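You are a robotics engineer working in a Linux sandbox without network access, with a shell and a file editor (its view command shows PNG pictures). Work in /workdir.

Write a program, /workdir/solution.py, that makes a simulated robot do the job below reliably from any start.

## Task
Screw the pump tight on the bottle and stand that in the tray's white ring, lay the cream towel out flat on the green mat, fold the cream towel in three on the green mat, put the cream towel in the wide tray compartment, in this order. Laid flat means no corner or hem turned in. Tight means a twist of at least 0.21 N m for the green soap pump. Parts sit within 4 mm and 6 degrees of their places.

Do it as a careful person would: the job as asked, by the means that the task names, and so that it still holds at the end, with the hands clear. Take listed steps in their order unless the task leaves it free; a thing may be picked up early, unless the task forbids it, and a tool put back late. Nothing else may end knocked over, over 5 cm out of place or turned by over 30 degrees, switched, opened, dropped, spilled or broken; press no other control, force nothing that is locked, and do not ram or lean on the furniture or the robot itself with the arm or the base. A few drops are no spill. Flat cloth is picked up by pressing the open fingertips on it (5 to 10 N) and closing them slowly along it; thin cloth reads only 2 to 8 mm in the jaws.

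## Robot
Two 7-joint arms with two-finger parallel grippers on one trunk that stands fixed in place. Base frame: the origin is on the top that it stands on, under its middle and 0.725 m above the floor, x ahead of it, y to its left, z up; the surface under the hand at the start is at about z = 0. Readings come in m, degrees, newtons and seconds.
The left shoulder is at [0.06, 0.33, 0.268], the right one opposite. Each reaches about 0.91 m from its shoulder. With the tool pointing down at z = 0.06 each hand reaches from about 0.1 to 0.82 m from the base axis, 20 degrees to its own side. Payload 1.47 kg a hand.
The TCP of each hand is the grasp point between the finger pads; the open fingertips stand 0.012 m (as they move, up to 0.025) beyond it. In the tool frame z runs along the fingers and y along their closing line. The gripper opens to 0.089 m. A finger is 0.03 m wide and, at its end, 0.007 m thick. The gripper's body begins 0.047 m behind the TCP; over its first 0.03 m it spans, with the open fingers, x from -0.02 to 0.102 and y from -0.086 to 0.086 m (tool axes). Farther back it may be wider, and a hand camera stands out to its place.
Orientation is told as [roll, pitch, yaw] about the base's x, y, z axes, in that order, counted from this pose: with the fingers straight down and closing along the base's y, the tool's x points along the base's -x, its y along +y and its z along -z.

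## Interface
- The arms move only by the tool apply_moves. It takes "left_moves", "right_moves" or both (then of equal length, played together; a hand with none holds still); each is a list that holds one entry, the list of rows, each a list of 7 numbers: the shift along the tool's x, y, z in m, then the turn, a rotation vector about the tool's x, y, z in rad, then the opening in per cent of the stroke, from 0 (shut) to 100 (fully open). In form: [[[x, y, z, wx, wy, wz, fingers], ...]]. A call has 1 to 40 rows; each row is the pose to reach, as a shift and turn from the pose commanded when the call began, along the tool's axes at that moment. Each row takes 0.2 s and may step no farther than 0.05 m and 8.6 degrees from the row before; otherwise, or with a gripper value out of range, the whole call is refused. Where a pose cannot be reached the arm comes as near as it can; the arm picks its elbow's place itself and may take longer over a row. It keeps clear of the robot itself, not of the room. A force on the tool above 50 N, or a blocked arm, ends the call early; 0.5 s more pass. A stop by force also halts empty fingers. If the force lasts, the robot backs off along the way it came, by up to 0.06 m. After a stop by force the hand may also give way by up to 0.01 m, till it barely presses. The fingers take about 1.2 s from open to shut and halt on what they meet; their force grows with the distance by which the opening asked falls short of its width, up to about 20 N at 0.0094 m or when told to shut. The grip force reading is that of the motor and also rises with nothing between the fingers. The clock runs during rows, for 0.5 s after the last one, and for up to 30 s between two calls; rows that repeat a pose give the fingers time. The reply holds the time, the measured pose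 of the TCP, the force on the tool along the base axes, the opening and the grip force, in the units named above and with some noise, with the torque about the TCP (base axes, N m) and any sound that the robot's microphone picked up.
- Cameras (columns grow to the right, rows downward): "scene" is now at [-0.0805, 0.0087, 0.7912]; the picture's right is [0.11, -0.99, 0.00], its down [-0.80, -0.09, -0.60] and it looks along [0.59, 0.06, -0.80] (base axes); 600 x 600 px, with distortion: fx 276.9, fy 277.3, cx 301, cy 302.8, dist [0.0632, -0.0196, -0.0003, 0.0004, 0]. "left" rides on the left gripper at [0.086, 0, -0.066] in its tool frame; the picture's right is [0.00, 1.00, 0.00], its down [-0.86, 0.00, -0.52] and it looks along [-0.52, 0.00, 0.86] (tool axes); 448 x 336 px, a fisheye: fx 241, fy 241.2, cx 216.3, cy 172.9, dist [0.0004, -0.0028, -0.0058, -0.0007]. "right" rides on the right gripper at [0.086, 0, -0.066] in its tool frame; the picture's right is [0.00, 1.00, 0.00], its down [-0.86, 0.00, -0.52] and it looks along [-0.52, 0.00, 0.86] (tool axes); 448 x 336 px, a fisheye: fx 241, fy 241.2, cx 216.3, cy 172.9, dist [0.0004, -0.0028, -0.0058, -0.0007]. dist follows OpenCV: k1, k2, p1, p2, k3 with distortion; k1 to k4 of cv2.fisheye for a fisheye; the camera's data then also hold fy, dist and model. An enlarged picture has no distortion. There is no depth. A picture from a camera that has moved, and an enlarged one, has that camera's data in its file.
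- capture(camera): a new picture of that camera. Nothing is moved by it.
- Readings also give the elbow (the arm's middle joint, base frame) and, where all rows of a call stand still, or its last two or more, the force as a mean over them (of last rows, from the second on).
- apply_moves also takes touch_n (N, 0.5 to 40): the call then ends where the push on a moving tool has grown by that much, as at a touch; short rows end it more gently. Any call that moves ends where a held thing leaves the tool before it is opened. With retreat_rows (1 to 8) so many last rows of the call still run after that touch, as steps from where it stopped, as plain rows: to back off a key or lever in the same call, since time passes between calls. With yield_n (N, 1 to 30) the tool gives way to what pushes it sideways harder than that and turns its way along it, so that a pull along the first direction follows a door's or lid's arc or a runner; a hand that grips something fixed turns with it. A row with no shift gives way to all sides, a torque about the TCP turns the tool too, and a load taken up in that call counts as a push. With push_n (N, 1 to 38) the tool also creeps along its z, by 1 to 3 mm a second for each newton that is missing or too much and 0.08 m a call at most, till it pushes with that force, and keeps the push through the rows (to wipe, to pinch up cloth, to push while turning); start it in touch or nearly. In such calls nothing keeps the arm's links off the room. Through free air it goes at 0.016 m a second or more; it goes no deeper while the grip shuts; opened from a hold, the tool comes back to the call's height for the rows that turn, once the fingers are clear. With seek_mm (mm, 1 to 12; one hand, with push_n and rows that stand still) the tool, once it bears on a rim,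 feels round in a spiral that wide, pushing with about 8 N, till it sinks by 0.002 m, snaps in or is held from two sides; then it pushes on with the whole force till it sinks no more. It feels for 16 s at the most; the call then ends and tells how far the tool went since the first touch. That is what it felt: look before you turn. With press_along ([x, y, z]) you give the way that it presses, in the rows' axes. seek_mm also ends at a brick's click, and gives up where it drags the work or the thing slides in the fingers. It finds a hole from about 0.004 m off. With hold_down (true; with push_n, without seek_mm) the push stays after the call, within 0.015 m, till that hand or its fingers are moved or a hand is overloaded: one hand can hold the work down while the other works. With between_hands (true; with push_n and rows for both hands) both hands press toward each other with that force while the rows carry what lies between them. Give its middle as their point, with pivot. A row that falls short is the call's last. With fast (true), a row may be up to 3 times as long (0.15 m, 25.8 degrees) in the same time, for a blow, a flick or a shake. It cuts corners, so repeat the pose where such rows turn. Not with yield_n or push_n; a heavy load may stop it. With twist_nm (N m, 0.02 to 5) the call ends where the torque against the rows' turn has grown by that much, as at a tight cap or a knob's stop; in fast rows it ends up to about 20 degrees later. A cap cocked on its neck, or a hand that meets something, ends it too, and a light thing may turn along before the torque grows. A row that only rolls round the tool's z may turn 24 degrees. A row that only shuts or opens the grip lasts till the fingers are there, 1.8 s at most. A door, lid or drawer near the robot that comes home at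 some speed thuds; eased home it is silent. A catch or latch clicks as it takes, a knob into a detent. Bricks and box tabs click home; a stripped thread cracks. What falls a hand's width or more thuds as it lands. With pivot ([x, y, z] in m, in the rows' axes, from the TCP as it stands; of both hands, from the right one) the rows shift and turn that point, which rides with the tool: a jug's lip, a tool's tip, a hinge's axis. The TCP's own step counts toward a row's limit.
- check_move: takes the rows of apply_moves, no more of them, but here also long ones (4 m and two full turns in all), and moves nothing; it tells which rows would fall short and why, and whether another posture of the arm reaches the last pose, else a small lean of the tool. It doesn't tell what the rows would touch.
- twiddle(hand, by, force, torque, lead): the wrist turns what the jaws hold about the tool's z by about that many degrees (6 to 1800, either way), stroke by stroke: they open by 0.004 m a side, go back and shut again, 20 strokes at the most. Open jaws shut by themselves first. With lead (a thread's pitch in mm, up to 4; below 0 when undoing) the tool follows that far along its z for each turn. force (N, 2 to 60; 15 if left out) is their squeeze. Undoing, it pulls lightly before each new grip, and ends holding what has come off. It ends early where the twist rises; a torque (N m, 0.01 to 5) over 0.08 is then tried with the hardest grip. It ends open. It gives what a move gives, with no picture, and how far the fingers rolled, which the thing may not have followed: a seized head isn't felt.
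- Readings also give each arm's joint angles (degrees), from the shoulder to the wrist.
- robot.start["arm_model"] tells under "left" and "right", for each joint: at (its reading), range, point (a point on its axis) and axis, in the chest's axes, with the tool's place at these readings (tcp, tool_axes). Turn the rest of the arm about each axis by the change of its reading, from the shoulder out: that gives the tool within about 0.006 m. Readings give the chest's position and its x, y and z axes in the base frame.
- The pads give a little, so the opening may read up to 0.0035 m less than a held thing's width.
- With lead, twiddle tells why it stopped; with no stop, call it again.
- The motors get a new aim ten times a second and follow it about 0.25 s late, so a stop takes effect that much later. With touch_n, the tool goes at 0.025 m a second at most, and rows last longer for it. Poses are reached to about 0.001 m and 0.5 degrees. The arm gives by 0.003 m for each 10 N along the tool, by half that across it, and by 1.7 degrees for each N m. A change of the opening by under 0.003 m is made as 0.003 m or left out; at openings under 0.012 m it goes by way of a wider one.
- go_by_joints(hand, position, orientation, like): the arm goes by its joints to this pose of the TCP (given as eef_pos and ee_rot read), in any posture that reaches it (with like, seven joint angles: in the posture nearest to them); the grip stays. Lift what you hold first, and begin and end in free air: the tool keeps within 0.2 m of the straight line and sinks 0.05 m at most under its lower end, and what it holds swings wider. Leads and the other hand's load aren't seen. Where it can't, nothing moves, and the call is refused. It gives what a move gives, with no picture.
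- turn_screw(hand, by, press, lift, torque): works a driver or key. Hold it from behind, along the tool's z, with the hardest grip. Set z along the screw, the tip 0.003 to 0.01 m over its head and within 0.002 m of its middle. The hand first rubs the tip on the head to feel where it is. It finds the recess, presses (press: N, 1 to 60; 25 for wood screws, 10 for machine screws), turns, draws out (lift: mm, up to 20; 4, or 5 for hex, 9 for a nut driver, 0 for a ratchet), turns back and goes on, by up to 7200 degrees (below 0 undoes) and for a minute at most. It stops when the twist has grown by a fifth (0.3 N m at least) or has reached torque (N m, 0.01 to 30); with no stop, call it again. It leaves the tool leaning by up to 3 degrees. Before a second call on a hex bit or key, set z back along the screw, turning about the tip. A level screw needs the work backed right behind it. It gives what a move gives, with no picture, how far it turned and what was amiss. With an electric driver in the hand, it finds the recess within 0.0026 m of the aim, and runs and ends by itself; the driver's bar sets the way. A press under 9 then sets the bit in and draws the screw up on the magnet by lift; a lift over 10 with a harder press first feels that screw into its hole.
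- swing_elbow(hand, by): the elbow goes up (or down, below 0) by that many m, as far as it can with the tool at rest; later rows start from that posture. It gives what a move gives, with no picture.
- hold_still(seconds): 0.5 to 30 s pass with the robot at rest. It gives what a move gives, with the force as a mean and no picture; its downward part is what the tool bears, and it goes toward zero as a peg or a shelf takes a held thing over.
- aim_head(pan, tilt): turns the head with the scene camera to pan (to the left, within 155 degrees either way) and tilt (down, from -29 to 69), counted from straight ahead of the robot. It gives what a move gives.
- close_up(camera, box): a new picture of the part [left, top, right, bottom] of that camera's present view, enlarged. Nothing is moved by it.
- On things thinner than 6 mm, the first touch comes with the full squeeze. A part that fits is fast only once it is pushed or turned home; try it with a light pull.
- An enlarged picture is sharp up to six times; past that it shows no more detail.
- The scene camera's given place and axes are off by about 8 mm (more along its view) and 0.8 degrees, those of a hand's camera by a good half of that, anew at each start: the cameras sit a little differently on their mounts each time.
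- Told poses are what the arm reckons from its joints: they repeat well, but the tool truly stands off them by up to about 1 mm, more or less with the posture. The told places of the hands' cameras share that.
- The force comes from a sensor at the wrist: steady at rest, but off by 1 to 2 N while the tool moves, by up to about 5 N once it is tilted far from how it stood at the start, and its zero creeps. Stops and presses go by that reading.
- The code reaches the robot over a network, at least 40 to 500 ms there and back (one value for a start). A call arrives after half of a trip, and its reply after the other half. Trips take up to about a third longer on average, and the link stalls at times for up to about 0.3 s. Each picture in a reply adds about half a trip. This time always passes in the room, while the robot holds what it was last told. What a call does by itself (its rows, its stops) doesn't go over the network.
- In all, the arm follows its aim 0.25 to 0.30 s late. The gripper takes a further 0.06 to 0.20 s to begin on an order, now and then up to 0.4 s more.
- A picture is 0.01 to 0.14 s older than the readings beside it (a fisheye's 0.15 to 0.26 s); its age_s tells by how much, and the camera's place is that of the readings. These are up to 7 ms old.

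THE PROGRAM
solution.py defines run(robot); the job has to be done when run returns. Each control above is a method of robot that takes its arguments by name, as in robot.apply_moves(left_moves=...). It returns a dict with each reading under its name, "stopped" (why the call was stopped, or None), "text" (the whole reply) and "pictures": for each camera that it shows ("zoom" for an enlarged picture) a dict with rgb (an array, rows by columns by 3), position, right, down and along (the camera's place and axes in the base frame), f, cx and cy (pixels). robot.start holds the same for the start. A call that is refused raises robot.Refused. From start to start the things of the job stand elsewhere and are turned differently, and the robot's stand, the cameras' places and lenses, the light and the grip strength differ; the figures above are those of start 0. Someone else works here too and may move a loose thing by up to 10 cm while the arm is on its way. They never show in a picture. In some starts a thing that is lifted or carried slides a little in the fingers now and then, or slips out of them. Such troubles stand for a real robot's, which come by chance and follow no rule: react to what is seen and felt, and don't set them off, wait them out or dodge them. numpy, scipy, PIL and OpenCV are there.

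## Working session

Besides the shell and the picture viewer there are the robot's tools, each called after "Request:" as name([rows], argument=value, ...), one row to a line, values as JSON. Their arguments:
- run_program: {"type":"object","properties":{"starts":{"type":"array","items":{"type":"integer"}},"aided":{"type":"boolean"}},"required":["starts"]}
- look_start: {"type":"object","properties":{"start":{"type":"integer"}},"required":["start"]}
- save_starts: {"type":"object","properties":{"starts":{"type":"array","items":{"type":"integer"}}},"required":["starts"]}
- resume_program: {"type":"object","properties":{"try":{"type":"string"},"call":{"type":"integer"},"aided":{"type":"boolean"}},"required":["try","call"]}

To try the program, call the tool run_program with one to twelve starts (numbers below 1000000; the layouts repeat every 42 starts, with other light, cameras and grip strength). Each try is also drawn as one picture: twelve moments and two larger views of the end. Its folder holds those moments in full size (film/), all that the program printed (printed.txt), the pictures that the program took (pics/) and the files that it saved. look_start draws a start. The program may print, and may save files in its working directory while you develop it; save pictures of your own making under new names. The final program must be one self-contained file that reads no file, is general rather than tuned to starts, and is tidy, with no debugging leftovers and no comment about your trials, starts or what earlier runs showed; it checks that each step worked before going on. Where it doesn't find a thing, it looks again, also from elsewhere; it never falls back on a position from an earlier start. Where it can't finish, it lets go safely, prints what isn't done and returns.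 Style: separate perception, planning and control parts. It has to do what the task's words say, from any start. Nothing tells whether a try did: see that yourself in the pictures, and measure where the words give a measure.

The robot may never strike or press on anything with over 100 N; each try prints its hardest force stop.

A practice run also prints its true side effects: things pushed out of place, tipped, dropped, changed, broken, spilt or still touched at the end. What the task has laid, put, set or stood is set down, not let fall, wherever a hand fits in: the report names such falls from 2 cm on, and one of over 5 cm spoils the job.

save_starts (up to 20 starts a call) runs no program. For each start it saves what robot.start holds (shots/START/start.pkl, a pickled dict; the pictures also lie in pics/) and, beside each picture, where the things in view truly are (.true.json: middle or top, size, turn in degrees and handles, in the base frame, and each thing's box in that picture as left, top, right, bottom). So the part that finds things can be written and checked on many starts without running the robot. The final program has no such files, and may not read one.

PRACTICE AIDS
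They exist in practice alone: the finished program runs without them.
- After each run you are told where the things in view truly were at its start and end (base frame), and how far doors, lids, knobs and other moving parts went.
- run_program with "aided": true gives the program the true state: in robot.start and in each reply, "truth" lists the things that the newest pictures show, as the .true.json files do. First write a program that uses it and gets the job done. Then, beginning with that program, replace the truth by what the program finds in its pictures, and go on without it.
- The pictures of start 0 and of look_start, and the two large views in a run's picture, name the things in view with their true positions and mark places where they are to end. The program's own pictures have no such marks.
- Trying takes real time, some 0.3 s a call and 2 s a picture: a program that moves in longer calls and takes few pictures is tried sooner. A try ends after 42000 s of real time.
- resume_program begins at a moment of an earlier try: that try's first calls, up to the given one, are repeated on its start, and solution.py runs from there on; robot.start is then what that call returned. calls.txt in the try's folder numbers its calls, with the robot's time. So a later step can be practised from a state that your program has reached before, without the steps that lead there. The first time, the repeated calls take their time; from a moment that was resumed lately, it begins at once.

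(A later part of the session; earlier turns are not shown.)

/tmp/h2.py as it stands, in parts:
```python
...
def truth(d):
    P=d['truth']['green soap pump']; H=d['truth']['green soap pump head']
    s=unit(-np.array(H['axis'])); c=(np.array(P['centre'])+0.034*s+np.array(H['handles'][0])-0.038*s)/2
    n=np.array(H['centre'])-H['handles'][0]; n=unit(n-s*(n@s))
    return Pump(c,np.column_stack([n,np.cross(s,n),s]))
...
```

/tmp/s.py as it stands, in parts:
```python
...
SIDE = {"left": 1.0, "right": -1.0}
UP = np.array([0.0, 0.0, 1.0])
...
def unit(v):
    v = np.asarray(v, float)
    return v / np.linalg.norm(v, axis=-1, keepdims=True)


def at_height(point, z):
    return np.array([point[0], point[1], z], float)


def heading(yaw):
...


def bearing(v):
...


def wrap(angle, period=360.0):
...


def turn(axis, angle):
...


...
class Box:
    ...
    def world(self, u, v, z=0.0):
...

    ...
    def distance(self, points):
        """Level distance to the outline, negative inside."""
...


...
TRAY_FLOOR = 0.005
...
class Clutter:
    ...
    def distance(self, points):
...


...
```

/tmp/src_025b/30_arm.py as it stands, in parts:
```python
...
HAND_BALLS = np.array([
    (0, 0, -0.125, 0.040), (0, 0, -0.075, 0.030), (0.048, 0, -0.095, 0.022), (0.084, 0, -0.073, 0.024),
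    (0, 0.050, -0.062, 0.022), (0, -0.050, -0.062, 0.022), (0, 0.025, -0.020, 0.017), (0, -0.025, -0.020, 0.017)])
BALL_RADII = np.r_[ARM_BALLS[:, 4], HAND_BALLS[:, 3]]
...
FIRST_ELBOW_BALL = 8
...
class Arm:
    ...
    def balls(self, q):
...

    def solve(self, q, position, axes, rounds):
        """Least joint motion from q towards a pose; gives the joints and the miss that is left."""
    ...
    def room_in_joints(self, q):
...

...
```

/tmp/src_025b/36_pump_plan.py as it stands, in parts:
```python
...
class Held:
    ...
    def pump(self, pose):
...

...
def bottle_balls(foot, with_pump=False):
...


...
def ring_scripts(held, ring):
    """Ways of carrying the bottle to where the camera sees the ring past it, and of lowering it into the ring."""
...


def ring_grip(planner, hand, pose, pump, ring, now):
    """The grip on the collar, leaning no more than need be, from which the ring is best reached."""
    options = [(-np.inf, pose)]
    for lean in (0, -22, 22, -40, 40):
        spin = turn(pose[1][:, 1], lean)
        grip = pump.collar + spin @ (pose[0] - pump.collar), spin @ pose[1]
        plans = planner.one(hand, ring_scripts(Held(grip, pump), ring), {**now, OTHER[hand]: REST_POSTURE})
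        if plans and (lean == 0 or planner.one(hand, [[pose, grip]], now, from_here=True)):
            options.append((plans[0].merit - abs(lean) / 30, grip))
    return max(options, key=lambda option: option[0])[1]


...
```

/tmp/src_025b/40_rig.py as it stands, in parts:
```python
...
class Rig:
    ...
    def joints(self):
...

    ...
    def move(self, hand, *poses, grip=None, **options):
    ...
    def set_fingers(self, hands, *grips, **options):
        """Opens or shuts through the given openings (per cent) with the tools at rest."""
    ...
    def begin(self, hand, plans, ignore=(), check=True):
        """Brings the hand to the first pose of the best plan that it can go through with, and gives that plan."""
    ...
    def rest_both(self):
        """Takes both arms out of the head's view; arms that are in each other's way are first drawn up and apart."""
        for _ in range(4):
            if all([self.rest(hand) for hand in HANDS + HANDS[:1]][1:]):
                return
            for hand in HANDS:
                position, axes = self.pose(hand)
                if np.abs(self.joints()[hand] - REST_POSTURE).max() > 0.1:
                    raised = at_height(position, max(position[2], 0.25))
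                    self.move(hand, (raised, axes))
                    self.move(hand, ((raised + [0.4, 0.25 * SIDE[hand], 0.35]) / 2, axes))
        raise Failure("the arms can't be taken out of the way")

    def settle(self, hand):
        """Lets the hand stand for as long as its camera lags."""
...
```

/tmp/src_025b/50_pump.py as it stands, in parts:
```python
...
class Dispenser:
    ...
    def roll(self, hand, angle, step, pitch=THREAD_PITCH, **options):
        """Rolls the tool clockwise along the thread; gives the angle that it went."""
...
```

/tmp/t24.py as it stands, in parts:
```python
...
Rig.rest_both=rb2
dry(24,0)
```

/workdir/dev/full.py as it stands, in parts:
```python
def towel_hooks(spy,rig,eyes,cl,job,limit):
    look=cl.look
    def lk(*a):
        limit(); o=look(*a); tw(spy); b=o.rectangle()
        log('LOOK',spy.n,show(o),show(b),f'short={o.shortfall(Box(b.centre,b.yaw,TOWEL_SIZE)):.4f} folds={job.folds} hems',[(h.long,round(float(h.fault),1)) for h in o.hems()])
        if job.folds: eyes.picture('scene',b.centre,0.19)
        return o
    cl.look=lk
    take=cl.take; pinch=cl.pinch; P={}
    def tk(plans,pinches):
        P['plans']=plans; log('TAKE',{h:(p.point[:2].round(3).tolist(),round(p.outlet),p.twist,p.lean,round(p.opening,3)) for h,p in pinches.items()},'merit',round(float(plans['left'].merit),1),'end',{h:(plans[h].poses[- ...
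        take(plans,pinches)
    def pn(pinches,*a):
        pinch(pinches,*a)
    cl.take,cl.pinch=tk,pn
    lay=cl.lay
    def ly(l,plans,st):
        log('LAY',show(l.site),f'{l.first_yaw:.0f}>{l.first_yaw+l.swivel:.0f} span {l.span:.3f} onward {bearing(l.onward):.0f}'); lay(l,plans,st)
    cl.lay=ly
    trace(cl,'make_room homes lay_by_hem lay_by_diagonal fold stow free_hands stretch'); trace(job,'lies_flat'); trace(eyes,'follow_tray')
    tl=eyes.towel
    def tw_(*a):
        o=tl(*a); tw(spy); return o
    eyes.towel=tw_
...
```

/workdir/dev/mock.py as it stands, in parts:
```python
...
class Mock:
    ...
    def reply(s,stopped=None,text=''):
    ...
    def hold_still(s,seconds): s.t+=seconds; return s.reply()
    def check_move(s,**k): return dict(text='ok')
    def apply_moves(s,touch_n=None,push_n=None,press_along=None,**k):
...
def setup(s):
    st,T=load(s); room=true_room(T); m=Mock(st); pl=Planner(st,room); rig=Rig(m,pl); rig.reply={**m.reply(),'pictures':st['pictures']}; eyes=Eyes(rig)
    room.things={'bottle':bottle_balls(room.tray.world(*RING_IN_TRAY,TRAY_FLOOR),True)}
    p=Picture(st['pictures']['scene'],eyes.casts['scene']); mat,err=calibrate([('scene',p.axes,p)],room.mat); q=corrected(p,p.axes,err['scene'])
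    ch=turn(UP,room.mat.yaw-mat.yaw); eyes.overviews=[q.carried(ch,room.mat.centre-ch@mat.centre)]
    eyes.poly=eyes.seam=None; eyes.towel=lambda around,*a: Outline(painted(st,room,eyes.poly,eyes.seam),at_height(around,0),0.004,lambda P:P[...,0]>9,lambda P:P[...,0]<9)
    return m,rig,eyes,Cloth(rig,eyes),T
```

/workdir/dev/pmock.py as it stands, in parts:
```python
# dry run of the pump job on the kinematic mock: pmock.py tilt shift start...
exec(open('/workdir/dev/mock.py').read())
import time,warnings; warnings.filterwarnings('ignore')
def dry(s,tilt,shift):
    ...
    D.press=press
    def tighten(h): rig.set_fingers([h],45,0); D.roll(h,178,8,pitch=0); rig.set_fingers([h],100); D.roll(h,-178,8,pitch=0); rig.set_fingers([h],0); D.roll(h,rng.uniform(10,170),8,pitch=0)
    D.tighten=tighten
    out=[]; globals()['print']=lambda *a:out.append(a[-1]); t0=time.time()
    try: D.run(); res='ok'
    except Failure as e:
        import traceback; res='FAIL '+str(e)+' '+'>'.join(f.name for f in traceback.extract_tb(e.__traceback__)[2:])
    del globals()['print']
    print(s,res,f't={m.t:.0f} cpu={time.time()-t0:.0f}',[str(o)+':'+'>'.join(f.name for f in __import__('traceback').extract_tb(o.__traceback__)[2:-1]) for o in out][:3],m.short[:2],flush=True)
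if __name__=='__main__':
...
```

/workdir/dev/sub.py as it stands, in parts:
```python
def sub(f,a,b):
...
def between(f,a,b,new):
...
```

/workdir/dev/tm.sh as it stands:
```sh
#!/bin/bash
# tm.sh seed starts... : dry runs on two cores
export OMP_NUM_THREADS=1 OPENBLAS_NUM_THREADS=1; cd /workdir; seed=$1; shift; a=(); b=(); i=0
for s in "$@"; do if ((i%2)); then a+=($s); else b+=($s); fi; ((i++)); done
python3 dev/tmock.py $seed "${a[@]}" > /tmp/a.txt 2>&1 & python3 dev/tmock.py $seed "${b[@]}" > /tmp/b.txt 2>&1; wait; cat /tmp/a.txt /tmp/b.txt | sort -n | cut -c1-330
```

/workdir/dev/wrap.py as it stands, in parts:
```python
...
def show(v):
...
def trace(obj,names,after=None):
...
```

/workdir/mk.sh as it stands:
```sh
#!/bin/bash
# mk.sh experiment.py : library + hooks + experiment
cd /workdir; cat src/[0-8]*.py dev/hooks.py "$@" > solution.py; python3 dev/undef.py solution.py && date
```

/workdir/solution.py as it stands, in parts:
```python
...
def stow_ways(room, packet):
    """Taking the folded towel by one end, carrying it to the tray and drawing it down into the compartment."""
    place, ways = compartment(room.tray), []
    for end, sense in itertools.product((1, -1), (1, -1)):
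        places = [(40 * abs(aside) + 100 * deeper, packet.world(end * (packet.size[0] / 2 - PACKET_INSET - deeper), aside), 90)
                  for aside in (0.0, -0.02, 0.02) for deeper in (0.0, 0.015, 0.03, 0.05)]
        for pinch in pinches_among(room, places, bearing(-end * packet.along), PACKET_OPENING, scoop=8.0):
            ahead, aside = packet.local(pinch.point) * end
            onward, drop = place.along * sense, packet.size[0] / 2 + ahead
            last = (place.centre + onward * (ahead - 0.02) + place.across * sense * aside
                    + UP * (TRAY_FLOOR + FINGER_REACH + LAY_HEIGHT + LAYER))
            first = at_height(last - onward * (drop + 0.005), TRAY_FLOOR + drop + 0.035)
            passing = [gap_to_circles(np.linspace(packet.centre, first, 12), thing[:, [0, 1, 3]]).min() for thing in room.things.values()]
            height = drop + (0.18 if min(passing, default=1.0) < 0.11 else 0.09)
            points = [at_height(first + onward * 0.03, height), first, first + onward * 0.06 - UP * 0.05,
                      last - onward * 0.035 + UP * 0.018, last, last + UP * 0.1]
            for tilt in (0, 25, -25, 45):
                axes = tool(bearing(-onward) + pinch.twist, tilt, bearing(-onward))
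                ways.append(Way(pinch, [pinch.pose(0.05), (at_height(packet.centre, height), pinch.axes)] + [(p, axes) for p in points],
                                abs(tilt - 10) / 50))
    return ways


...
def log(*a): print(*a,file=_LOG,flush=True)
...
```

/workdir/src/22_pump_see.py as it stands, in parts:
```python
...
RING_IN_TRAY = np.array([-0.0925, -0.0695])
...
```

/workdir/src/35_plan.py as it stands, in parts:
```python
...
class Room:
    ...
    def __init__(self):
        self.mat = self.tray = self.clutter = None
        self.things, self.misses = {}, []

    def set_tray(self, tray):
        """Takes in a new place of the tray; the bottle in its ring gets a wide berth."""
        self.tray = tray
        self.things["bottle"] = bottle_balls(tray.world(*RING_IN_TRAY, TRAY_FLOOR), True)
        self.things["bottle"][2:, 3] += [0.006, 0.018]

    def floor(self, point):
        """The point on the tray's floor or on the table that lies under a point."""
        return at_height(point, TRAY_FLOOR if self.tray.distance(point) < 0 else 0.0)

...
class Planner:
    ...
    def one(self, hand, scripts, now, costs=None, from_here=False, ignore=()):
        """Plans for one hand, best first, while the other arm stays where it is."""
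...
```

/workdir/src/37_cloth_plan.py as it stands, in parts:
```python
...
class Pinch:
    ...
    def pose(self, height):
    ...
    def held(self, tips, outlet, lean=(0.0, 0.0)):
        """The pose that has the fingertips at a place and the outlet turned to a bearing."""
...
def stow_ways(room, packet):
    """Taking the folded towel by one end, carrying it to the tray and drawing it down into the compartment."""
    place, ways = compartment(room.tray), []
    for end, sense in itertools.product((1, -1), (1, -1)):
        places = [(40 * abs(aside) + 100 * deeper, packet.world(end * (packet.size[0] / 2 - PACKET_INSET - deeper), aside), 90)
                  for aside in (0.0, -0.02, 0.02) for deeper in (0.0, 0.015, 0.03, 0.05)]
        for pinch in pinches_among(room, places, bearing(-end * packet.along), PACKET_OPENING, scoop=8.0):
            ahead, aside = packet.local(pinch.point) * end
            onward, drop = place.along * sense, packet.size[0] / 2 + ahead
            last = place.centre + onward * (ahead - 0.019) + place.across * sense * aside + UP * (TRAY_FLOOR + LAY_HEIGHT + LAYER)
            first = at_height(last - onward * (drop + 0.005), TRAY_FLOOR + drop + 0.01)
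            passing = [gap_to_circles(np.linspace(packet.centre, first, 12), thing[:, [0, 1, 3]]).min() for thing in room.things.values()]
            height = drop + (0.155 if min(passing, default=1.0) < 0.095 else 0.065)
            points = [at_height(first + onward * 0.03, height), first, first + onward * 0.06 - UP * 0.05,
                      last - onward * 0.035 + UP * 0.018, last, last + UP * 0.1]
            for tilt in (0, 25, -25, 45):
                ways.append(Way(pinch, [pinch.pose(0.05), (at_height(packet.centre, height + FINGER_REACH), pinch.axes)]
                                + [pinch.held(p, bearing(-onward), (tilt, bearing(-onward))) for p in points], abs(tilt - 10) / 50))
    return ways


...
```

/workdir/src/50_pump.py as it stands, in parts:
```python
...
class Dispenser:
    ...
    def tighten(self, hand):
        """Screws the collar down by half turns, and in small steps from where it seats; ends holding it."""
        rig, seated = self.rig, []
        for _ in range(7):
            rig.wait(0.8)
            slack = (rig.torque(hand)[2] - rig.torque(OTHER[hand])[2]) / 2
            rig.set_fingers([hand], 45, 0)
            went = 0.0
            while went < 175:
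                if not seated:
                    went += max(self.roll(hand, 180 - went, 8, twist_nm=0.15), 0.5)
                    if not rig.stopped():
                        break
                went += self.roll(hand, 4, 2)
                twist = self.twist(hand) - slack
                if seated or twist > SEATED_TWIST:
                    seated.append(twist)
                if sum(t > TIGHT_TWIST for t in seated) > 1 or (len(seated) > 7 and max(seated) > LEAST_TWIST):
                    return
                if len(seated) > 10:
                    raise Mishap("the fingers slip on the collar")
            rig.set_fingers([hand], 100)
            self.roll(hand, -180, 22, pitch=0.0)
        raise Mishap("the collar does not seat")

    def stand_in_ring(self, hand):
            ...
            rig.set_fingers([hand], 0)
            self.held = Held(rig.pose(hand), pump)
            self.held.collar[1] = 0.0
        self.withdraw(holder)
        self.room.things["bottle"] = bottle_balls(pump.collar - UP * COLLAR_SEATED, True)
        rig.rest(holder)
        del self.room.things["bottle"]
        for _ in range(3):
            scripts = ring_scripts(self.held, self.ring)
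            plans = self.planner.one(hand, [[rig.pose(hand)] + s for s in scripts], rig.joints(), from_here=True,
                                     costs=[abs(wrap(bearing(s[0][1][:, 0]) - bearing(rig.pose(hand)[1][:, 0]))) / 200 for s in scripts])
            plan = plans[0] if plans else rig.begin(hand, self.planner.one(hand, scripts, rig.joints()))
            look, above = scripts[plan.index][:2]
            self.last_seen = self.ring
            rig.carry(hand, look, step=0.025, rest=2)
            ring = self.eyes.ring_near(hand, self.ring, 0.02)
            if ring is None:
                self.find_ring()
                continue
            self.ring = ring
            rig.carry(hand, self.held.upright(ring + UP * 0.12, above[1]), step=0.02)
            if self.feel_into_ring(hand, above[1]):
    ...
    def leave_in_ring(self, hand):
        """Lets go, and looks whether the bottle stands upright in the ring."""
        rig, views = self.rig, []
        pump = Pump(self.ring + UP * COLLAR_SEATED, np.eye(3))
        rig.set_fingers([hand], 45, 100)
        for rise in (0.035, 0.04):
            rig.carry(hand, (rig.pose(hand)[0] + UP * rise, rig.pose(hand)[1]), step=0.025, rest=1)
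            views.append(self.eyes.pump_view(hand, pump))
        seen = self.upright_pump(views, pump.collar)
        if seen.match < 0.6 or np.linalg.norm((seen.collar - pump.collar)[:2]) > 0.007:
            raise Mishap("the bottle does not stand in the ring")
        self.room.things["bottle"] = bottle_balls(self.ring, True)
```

```bash
cd /workdir && python3 - <<'E'
exec(open('/workdir/dev/sub.py').read())
sub('30_arm.py','''    (0, 0, -0.125, 0.040), (0, 0, -0.075, 0.030), (0.048, 0, -0.095, 0.022), (0.084, 0, -0.073, 0.024),
''','''    (0, 0, -0.125, 0.040), (0, 0, -0.1, 0.037), (0, 0, -0.075, 0.030), (0.048, 0, -0.095, 0.022), (0.084, 0, -0.073, 0.024),
''')
between('35_plan.py','    def set_tray(self','    def floor(self','''    def set_tray(self, tray):
        """Takes in a new place of the tray, with the bottle in its ring."""
        self.tray, foot = tray, tray.world(*RING_IN_TRAY, TRAY_FLOOR)
        head = [[*(foot + UP * 0.112), 0.022], [*(foot + UP * 0.126 + heading(tray.yaw + self.nozzle) * 0.022), 0.018]]
        self.things["bottle"] = np.vstack([bottle_balls(foot), head])

''')
sub('35_plan.py','''        self.things, self.misses = {}, []
''','''        self.things, self.misses = {}, []
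        self.nozzle = 0.0           # the bearing of the pump's nozzle in the tray, once the bottle stands in the ring
''')
P='50_pump.py'
sub(P,'''        self.room.things["bottle"] = bottle_balls(self.ring, True)
''','''        self.room.nozzle = bearing(seen.nozzle) - self.room.tray.yaw
        self.room.set_tray(self.room.tray)
''')
sub(P,'''            self.roll(hand, -180, 22, pitch=0.0)
''','''            self.roll(hand, -180, 22, pitch=0.0)
            self.held.axes = turn([0, 0, 1], 180) @ self.held.axes
''')
sub(P,'''            scripts = ring_scripts(self.held, self.ring)
            plans = self.planner.one(hand, [[rig.pose(hand)] + s for s in scripts], rig.joints(), from_here=True,
                                     costs=[abs(wrap(bearing(s[0][1][:, 0]) - bearing(rig.pose(hand)[1][:, 0]))) / 200 for s in scripts])
            plan = plans[0] if plans else rig.begin(hand, self.planner.one(hand, scripts, rig.joints()))
''','''            scripts = ring_scripts(self.held, self.ring)
            costs = [abs(wrap(bearing(script[0][1][:, 0]) - bearing(rig.pose(hand)[1][:, 0]))) / 200
                     + nozzle_cost(self.held.pump(script[2]), self.room.mat) for script in scripts]
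            plans = self.planner.one(hand, [[rig.pose(hand)] + script for script in scripts], rig.joints(), costs, from_here=True)
            plan = plans[0] if plans else rig.begin(hand, self.planner.one(hand, scripts, rig.joints(), costs))
''')
sub('36_pump_plan.py','def ring_grip(','''def nozzle_cost(pump, mat):
    """How much the nozzle would be in the way of hands that work on the mat."""
    towards = pump.nozzle @ unit(at_height(mat.centre - pump.collar, 0.0))
    return 1.5 * max(towards + 0.5, 0) * (mat.distance(pump.collar) < 0.08)


def ring_grip(''')
sub('37_cloth_plan.py','< 0.095 else','< 0.11 else')
sub('40_rig.py','''                    self.move(hand, ((raised + [0.4, 0.25 * SIDE[hand], 0.35]) / 2, axes))
''','''                    self.move(hand, ((raised + [0.4, 0.25 * SIDE[hand], 0.35]) / 2, axes))
                    with contextlib.suppress(self.robot.Refused):
                        self.reply = self.robot.swing_elbow(hand=hand, by=0.15)
''')
s=open('dev/mock.py').read()
s=s.replace("    def check_move(","""    def swing_elbow(s,hand,by):
        arm=s.arms[hand]; p,a=s.pose(hand); z=lambda q:arm.balls(q)[:,FIRST_ELBOW_BALL,2]; q=s.q[hand][None]; z0=z(q)[0]
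        for _ in range(60):
            c,miss=arm.solve(q+np.random.default_rng(_).normal(0,0.05,(12,7)),np.tile(p,(12,1)),np.tile(a,(12,1,1)),6); ok=(miss<1e-3)&(arm.room_in_joints(c)>0)
            if not ok.any() or z(q)[0]>z0+by: break
            q=c[ok][[z(c[ok]).argmax()]]
        s.q[hand]=q[0]; s.t+=3; return s.reply()
    def check_move(""",1)
s=s.replace("    room.things={'bottle':bottle_balls(room.tray.world(*RING_IN_TRAY,TRAY_FLOOR),True)}\n","    import os; room.nozzle=bearing(room.tray.world(*RING_IN_TRAY)-room.mat.centre)+float(os.environ.get('NOZ',60))-room.tray.yaw; room.set_tray(room.tray)\n")
open('dev/mock.py','w').write(s)
s=open('dev/pmock.py').read()
s=s.replace("rig.set_fingers([h],0); D.roll(h,rng","D.held.axes=turn([0,0,1],180)@D.held.axes; rig.set_fingers([h],0); D.roll(h,rng")
s=s.replace("print(s,res,","print(s,res,f'noz {abs(wrap(room.nozzle+room.tray.yaw-bearing(ring-room.mat.centre))):.0f} near {room.mat.distance(ring):.2f}',")
open('dev/pmock.py','w').write(s)
E
grep -n "class Spy" -A22 dev/hooks.py | cut -c1-200 | head -40; dev/tm.sh 0 5 17 19 24 27 36 41 10; NOZ=-60 dev/tm.sh 1 17 19 24 27 36 41
```

```text
5:class Spy:
6-    def __init__(s,r):
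7-        s._r=r; s.start=r.start; s.Refused=r.Refused; s.n=0; s.t0=_tm.time(); s.truth={}; s.last=r.start; s.keep=[]; s._note(r.start)
8-    def _note(s,r):
9-        for t in r.get('truth',[]): s.truth[t['name']]=t
10-    def __getattr__(s,name):
11-        f=getattr(s._r,name)
12-        def call(**k):
13-            s.n+=1
14-            try: r=f(**k)
15-            except s.Refused as e:
16-                log(f'#{s.n} {name} REFUSED {str(e)[:250]}'); raise
17-            s._note(r)
18-            if name in('capture','close_up'):
19-                pic=r['pictures'][k['camera'] if name=='capture' else 'zoom']
20-                cv2.imwrite(f'p{s.n:03d}.png',pic['rgb'][:,:,::-1])
21-                _pk.dump(dict(pic=pic,camera=k['camera'],truth=dict(s.truth),reply={a:b for a,b in s.last.items() if a not in('pictures','text')}),open(f'p{s.n:03d}.pkl','wb'))
22-                log(f'#{s.n} {name} {k}')
23-            elif 'clock' in r:
24-                s.last=r
25-                hs=[h for h in HANDS if h+'_moves' in k or k.get('hand')==h] or HANDS
26-                o={a:b for a,b in k.items() if not a.endswith('_moves') and a not in('position','orientation','like','hand')}
27-                ex=[x[:170] for x in r['text'].split('\n') if not x.startswith(('left_','right_','clock','chest','head')) and 'joints allow' not in x]
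5 t=271 cpu=5.6 slideTrue 22 prep9s c4.5 SLID[ 0.033 -0.014] c1.9 trail-r M90 L(60>90 m8.8) L(93>90 m9.2 off9 tr26 cl151) fold273 fold93 stow stowed
10 t=261 cpu=9.4 slideTrue 11 prep7s c2.0 SLID[ 0.034 -0.011] c1.7 trail-r M90 L(58>90 m8.1) L(89>90 m8.6 off9 tr22 cl221) fold270 fold90 stow stowed
17 t=309 cpu=9.6 slideTrue 11 prep7s c11.4 SLID[0.036 0.001] c4.0 trail-l M84 L(48>84 m8.6) L(83>84 m7.8 off24 tr13 cl189) NOFOLD L(80>84 m5.6 off24 tr13 cl189) fold267 fold87 stow stowed
19 t=269 cpu=7.9 slideTrue 22 prep10s c14.8 SLID[ 0.032 -0.016] c4.3 trail-l M84 L(54>84 m9.0) L(78>60 m8.5 off45 tr21 cl102) fold239 fold59 stow stowed
24 t=277 cpu=8.2 slideTrue 0 prep13s c2.9 SLID[ 0.036 -0.005] c1.8 trail-l M90 L(121>90 m7.9) L(81>90 m9.5 off9 tr24 cl221) fold269 fold89 stow stowed
27 t=269 cpu=10.0 slideTrue 22 prep8s c4.7 SLID[0.036 0.005] c1.8 trail-r M90 L(124>60 m7.6) L(57>90 m2.7 off9 tr24 cl216) fold270 fold90 stow stowed
36 t=267 cpu=7.8 slideTrue -22 prep9s c11.1 SLID[0.035 0.008] c1.9 trail-r M90 L(60>90 m9.2) L(83>90 m8.4 off9 tr16 cl216) fold268 fold88 stow stowed
41 t=268 cpu=9.4 slideTrue 11 prep9s c2.1 SLID[0.035 0.006] c1.7 trail-l M90 L(56>90 m9.2) L(88>90 m10.4 off9 tr21 cl216) fold269 fold89 stow stowed
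17 t=265 cpu=9.0 slideTrue 11 prep8s c11.4 SLID[0.036 0.001] c4.0 trail-l M84 L(117>84 m5.8) L(84>84 m8.8 off24 tr13 cl189) fold265 fold85 stow stowed
19 t=275 cpu=10.8 slideTrue 22 prep9s c14.8 SLID[ 0.032 -0.016] c4.3 trail-l M84 L(114>60 m7.6) s(150>174 m7.3 off24 tr11 cl116) fold267 fold87 stow stowed
24 t=219 cpu=8.1 slideTrue 0 prep11s c2.9 SLID[ 0.036 -0.005] c1.8 trail-l M90 L(125>90 m7.4) L(91>90 m8.7 off9 tr24 cl221) fold272 FAIL the arms can't be taken out of the way
27 t=268 cpu=10.9 slideTrue 22 prep8s c4.7 SLID[0.036 0.005] c1.8 trail-r M90 L(123>60 m7.8) L(64>90 m6.3 off9 tr24 cl216) fold270 fold90 stow stowed
36 t=270 cpu=7.5 slideTrue -22 prep8s c11.1 SLID[0.035 0.008] c1.9 trail-l M90 L(59>90 m6.5) L(99>90 m6.8 off9 tr16 cl216) fold274 fold94 stow stowed
41 t=271 cpu=9.0 slideTrue 11 prep8s c2.1 SLID[0.035 0.006] c1.7 trail-l M90 L(123>90 m9.9) L(83>90 m10.2 off9 tr21 cl216) fold267 fold88 stow stowed
```

```bash
cd /workdir && export OMP_NUM_THREADS=1 OPENBLAS_NUM_THREADS=1; python3 dev/pmock.py 0 0 $(seq 0 2 41) > /tmp/a.txt 2>&1 & python3 dev/pmock.py 0 0 $(seq 1 2 41) > /tmp/b.txt 2>&1; wait; cat /tmp/a.txt /tmp/b.txt | sort -n | cut -c1-200
```

```text
0 ok noz 56 near 0.18 t=91 cpu=5 [] []
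1 ok noz 60 near 0.07 t=95 cpu=7 [] []
2 ok noz 67 near 0.14 t=96 cpu=5 [] []
3 ok noz 37 near 0.17 t=92 cpu=5 [] []
4 ok noz 104 near 0.05 t=95 cpu=6 [] []
5 ok noz 66 near 0.06 t=94 cpu=7 [] []
6 ok noz 15 near 0.27 t=92 cpu=5 [] []
7 ok noz 96 near 0.21 t=95 cpu=6 [] []
8 ok noz 14 near 0.17 t=92 cpu=5 [] []
9 ok noz 63 near 0.20 t=94 cpu=5 [] []
10 ok noz 10 near 0.04 t=93 cpu=4 [] []
11 ok noz 46 near -0.06 t=89 cpu=4 [] []
12 ok noz 57 near -0.02 t=126 cpu=7 ['the right arm finds no way:insert>aim_at_neck'] []
13 ok noz 2 near 0.16 t=102 cpu=5 [] []
14 ok noz 97 near 0.10 t=91 cpu=5 [] []
15 ok noz 121 near 0.22 t=91 cpu=6 [] []
16 ok noz 5 near 0.22 t=96 cpu=5 [] []
17 ok noz 70 near -0.00 t=94 cpu=8 [] []
18 ok noz 2 near 0.21 t=93 cpu=5 [] []
19 ok noz 45 near -0.09 t=92 cpu=6 [] []
20 ok noz 32 near 0.14 t=94 cpu=5 [] []
21 ok noz 92 near -0.01 t=92 cpu=6 [] []
22 ok noz 22 near 0.08 t=90 cpu=5 [] []
23 ok noz 154 near 0.18 t=92 cpu=5 [] []
24 ok noz 21 near 0.08 t=96 cpu=5 [] []
25 ok noz 20 near 0.12 t=91 cpu=4 [] []
26 ok noz 60 near 0.01 t=92 cpu=6 [] []
27 ok noz 42 near -0.06 t=91 cpu=5 [] []
28 ok noz 7 near 0.13 t=94 cpu=5 [] []
29 ok noz 52 near 0.00 t=96 cpu=6 [] []
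30 ok noz 55 near 0.01 t=123 cpu=9 ['the right arm finds no way:insert>aim_at_neck'] []
31 ok noz 48 near -0.02 t=100 cpu=7 [] []
32 ok noz 28 near 0.18 t=89 cpu=5 [] []
33 ok noz 52 near -0.00 t=95 cpu=7 [] []
34 ok noz 50 near 0.14 t=89 cpu=5 [] []
35 ok noz 140 near 0.16 t=99 cpu=6 [] []
36 ok noz 21 near 0.00 t=88 cpu=5 [] []
37 ok noz 3 near 0.19 t=94 cpu=5 [] []
38 ok noz 35 near -0.03 t=96 cpu=6 [] []
39 ok noz 43 near 0.02 t=93 cpu=6 [] []
40 ok noz 44 near -0.08 t=93 cpu=6 [] []
41 ok noz 43 near -0.03 t=97 cpu=4 [] []
```

```bash
cd /workdir && sed -i 's/dry(24,0)/dry(24,1)/' /tmp/t24.py && NOZ=-60 python3 /tmp/t24.py 2>&1 | cut -c1-200
```

```text
before left [0.3384 0.0324 0.122 ] [ 48. -18. 164.] [-58.  43.  84. 143.  11.  39.   8.] 
  self [0.066 0.066 0.066 0.066 0.066 0.066 0.066 0.066 0.066 0.066 0.066 0.066] 
  room [ 0.011 -0.011 -0.026 -0.036 -0.047 -0.02  -0.034 -0.018  0.071  0.115  0.091  0.069] 
  other [0.036 0.041 0.041 0.042 0.039 0.037 0.04  0.048 0.051 0.056 0.061 0.067]
before right [0.1405 0.0281 0.122 ] [ 48. -18. 164.] [-66. -44. 125.  99.  30. 109.  55.] 
  self [0.021 0.057 0.066 0.066 0.066 0.066 0.066 0.066 0.066 0.066 0.066 0.066] 
  room [0.12  0.108 0.097 0.088 0.08  0.074 0.069 0.066 0.065 0.065 0.066 0.069] 
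  other [0.036 0.023 0.019 0.044 0.064 0.131 0.21  0.297 0.326 0.33  0.335 0.341]
after left [0.3962 0.2364 0.3437] [ 48. -18. 164.] [-175.    5.  165.  112.   36.  108.  -18.] 
  self [0.066 0.066 0.066 0.066 0.066 0.066 0.066 0.066 0.066 0.066 0.066 0.066] 
  room [-0.019 -0.042 -0.06  -0.083 -0.073 -0.076 -0.027  0.037  0.119  0.104  0.083  0.069] 
  other [0.462 0.462 0.462 0.462 0.46  0.451 0.437 0.415 0.396 0.386 0.384 0.38 ]
after right [ 0.496  -0.3303  0.7408] [   0.   72. -180.] [  0. -32.   0. 100.   0.  40.   0.] 
  self [0.066 0.066 0.066 0.066 0.066 0.066 0.066 0.066 0.066 0.066 0.066 0.066] 
  room [0.069 0.069 0.069 0.069 0.069 0.069 0.069 0.069 0.069 0.069 0.069 0.069] 
  other [0.462 0.462 0.462 0.462 0.462 0.462 0.462 0.462 0.462 0.462 0.462 0.462]
24 t=219 cpu=8.6 slideTrue 0 prep12s c2.9 SLID[ 0.036 -0.005] c1.8 trail-l M90 L(125>90 m7.4) L(91>90 m8.7 off9 tr24 cl221) fold272 FAIL the arms can't be taken out of the way
```

```bash
cd /workdir && cp src/30_arm.py /tmp/30.bak && sed -i 's/ (0, 0, -0.1, 0.037),//' src/30_arm.py && python3 dev/pmock.py 0 0 12 30 | cut -c1-200; cp /tmp/30.bak src/30_arm.py; grep -c "0, 0, -0.1, 0.037" src/30_arm.py; sed -n '/^def insertion_scripts/,/^def /p' src/36_pump_plan.py
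```

```text
12 ok noz 57 near -0.02 t=126 cpu=8 ['the right arm finds no way:insert>aim_at_neck'] []
30 ok noz 55 near 0.01 t=123 cpu=9 ['the right arm finds no way:insert>aim_at_neck'] []
1
def insertion_scripts(held, foot):
    """Ways of bringing the pump down on the neck, starting it on the thread and lifting the bottle, with their costs."""
    scripts, costs = [], []
    for yaw, twist in itertools.product(range(0, 360, 15), (30, 0)):
        axes = tool(yaw, SIDE_GRIP_LEAN - 90)
        down = [held.upright(foot + UP * z, turn(UP, -less) @ axes)
                for z, less in ((COLLAR_IN_SIGHT, 0), (COLLAR_ON_THREAD, 0), (COLLAR_ON_THREAD, twist), (0.17, twist))]
        looks = [held.sighting(foot + UP * NECK_HEIGHT, foot[2] + z, axes, [0, 0, -0.01]) for z in (0.25, COLLAR_IN_SIGHT)]
        scripts.append(looks + down)
        costs.append(0.0 if twist else 1.0)
    return scripts, costs


def screw_scripts(pump):
```

```bash
cd /workdir && python3 - <<'E'
exec(open('/workdir/dev/sub.py').read())
sub('40_rig.py','''                    self.move(hand, ((raised + [0.4, 0.25 * SIDE[hand], 0.35]) / 2, axes))
                    with contextlib.suppress(self.robot.Refused):
                        self.reply = self.robot.swing_elbow(hand=hand, by=0.15)
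''','''                    plumb = Rotation.align_vectors([-UP], [axes[:, 2]])[0].as_matrix() @ axes
                    self.move(hand, ((raised + [0.45, 0.15 * SIDE[hand], 0.35]) / 2, plumb))
''')
E
grep -n -A14 "def rest_both" src/40_rig.py; NOZ=-60 python3 /tmp/t24.py 2>&1 | cut -c1-200
```

```text
159:    def rest_both(self):
160-        """Takes both arms out of the head's view; arms that are in each other's way are first drawn up and apart."""
161-        for _ in range(4):
162-            if all([self.rest(hand) for hand in HANDS + HANDS[:1]][1:]):
163-                return
164-            for hand in HANDS:
165-                position, axes = self.pose(hand)
166-                if np.abs(self.joints()[hand] - REST_POSTURE).max() > 0.1:
167-                    raised = at_height(position, max(position[2], 0.25))
168-                    self.move(hand, (raised, axes))
169-                    plumb = Rotation.align_vectors([-UP], [axes[:, 2]])[0].as_matrix() @ axes
170-                    self.move(hand, ((raised + [0.45, 0.15 * SIDE[hand], 0.35]) / 2, plumb))
171-        raise Failure("the arms can't be taken out of the way")
172-
173-    def settle(self, hand):
24 t=276 cpu=9.5 slideTrue 0 prep14s c2.9 SLID[ 0.036 -0.005] c1.8 trail-l M90 L(125>90 m7.4) L(91>90 m8.7 off9 tr24 cl221) fold272 fold92 stow stowed
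```

```bash
cd /workdir && NOZ=30 dev/tm.sh 2 5 17 19 24 27 36 41 10 15 7 4 12 21 26 40 31 33 29 | cut -c1-250; NOZ=-30 dev/tm.sh 3 17 19 24 27 36 5 11 38 | cut -c1-250
```

```text
4 t=242 cpu=12.7 prep12s c0.3 trail-r M105 L(72>90 m10.3) L(89>90 m10.6 off-32 tr26 cl42) fold89 fold269 stow stowed
5 t=265 cpu=5.9 slideTrue 22 prep11s c4.5 SLID[ 0.033 -0.014] c1.9 trail-r M90 L(58>90 m9.5) L(82>90 m9.5 off9 tr26 cl151) fold268 fold88 stow stowed
7 t=270 cpu=8.9 slideTrue 0 prep9s c1.9 SLID[0.027 0.024] c1.7 trail-r M90 L(59>90 m9.7) L(88>90 m7.1 off9 tr14 cl216) fold270 fold90 stow stowed
10 t=262 cpu=9.3 slideTrue 11 prep9s c2.0 SLID[ 0.034 -0.011] c1.7 trail-l M90 L(62>90 m9.8) L(90>90 m8.6 off9 tr22 cl221) fold267 fold86 stow stowed
12 t=259 cpu=12.0 prep8s c1.3 trail-l M0 L(145>180 m9.7) s(91>90 m10.1 off9 tr33 cl105) fold179 fold359 stow stowed
15 t=264 cpu=5.4 slideTrue -22 prep9s c2.0 SLID[0.035 0.008] c1.6 trail-r M90 L(59>90 m9.9) L(92>90 m10.4 off9 tr15 cl195) fold267 fold87 stow stowed
17 t=266 cpu=10.3 slideTrue 11 prep9s c11.4 SLID[0.036 0.001] c4.0 trail-l M84 L(115>84 m6.8) L(81>84 m6.9 off24 tr13 cl189) fold265 fold85 stow stowed
19 t=314 cpu=11.5 slideTrue 22 prep10s c14.8 SLID[ 0.032 -0.016] c4.3 trail-l M84 L(51>84 m8.5) L(83>60 m8.2 off45 tr21 cl102) NOFOLD s(152>174 m7.0 off24 tr11 cl116) fold265 fold85 stow stowed
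21 t=245 cpu=10.6 prep14s c0.2 trail-r M90 L(122>90 m10.6) L(87>90 m10.4 off-7 tr24 cl31) fold91 fold271 stow stowed
24 t=275 cpu=6.6 slideTrue 0 prep13s c2.9 SLID[ 0.036 -0.005] c1.8 trail-r M90 L(55>90 m8.9) L(92>90 m8.2 off9 tr24 cl221) fold273 fold93 stow stowed
26 t=244 cpu=10.9 prep13s c0.4 trail-r M84 L(117>90 m9.4) s(-0>90 m9.4 off9 tr23 cl171) fold180 fold360 stow stowed
27 t=268 cpu=10.9 slideTrue 22 prep9s c4.7 SLID[0.036 0.005] c1.8 trail-r M90 L(61>60 m7.5) L(58>90 m6.1 off9 tr24 cl216) fold271 fold91 stow stowed
29 t=270 cpu=10.0 prep10s c1.4 trail-r M180 L(32>180 m8.0) s(88>90 m7.0 off9 tr128 cl27) fold181 fold1 stow stowed
31 t=243 cpu=8.8 prep8s c0.7 trail-r M90 L(122>90 m9.2) s(-3>90 m10.3 off9 tr16 cl143) fold179 fold359 stow stowed
33 t=239 cpu=13.2 prep11s c0.6 trail-l M60 L(92>90 m10.5) s(1>90 m10.1 off9 tr14 cl103) fold180 fold360 stow stowed
36 t=331 cpu=10.0 slideTrue -22 prep9s c11.1 SLID[0.035 0.008] c1.9 trail-l M90 L(56>90 m9.5) trail-l M90 L(55>90 m9.5 off9 tr16 cl216) fold269 fold89 stow stowed
40 t=253 cpu=11.0 prep10s c1.7 trail-r M84 L(111>0 m6.8) s(90>90 m8.9 off9 tr19 cl124) fold179 fold359 stow stowed
41 t=276 cpu=5.8 slideTrue 11 prep10s c2.1 SLID[0.035 0.006] c1.7 trail-r M90 L(126>90 m10.0) L(99>90 m10.1 off9 tr21 cl216) fold91 fold271 stow stowed
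5 t=263 cpu=8.2 slideTrue 22 prep10s c4.5 SLID[ 0.033 -0.014] c1.9 trail-l M90 L(120>90 m7.9) L(93>90 m9.6 off9 tr26 cl151) fold90 fold270 stow stowed
11 t=295 cpu=7.9 prep7s c1.5 trail-r MISHAP(out of reach [(17, 'right', array([ 0.414, -0.189,  0.06 ]))]) trail-l M90 L(55>90 m10.1) L(94>90 m10.1 off9 tr17 cl30) fold89 fold269 stow stowed
17 t=310 cpu=15.0 slideTrue 11 prep8s c11.4 SLID[0.036 0.001] c4.0 trail-l M84 L(50>84 m8.8) L(85>84 m7.7 off24 tr13 cl189) NOFOLD L(83>84 m5.5 off24 tr13 cl189) fold265 fold85 stow stowed
19 t=271 cpu=8.4 slideTrue 22 prep11s c14.8 SLID[ 0.032 -0.016] c4.3 trail-l M84 L(53>84 m8.3) L(79>60 m8.7 off45 tr21 cl102) fold240 fold60 stow stowed
24 t=274 cpu=6.1 slideTrue 0 prep12s c2.9 SLID[ 0.036 -0.005] c1.8 trail-l M90 L(121>90 m7.8) L(89>90 m9.9 off9 tr24 cl221) fold91 fold271 stow stowed
27 t=269 cpu=10.0 slideTrue 22 prep10s c4.7 SLID[0.036 0.005] c1.8 trail-r M90 L(61>60 m7.6) L(53>90 m7.9 off9 tr24 cl216) fold269 fold89 stow stowed
36 t=324 cpu=13.5 slideTrue -22 prep9s c11.1 SLID[0.035 0.008] c1.9 trail-l M90 trail-l M90 L(57>90 m6.8) L(88>90 m6.2 off9 tr16 cl216) fold270 fold90 stow stowed
38 t=245 cpu=7.2 prep5s c1.9 trail-l M90 L(58>90 m10.3) L(91>90 m9.4 off9 tr14 cl83) fold269 fold89 stow stowed
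```

```bash
cd /workdir && python3 - <<'E'
s=open('dev/wrap.py').read()
s=s.replace("trace(cl,'make_room homes","""def true_tray():
        t=spy.truth.get('washstand tray'); room=eyes.room
        if t: log('TRAY true',t['centre'],t['yaw'],'believed',show(room.tray),'nozzle',round(wrap(room.nozzle+room.tray.yaw)),'true pump',spy.truth.get('green soap pump',{}).get('yaw'),spy.truth.get('ribbed bottle',{}).get('centre'))
    trace(cl,'make_room homes""").replace("trace(eyes,'follow_tray')","trace(eyes,'follow_tray',true_tray); trace(cl,'slide_tray')")
open('dev/wrap.py','w').write(s)
E
echo 'def run(robot): full(robot,115)' > dev/e16.py && ./mk.sh dev/wrap.py dev/full.py dev/e16.py && python3 dev/undef.py solution.py; python3 -c "import ast;ast.parse(open('/workdir/solution.py').read())"
```

```text
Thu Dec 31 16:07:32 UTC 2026
```

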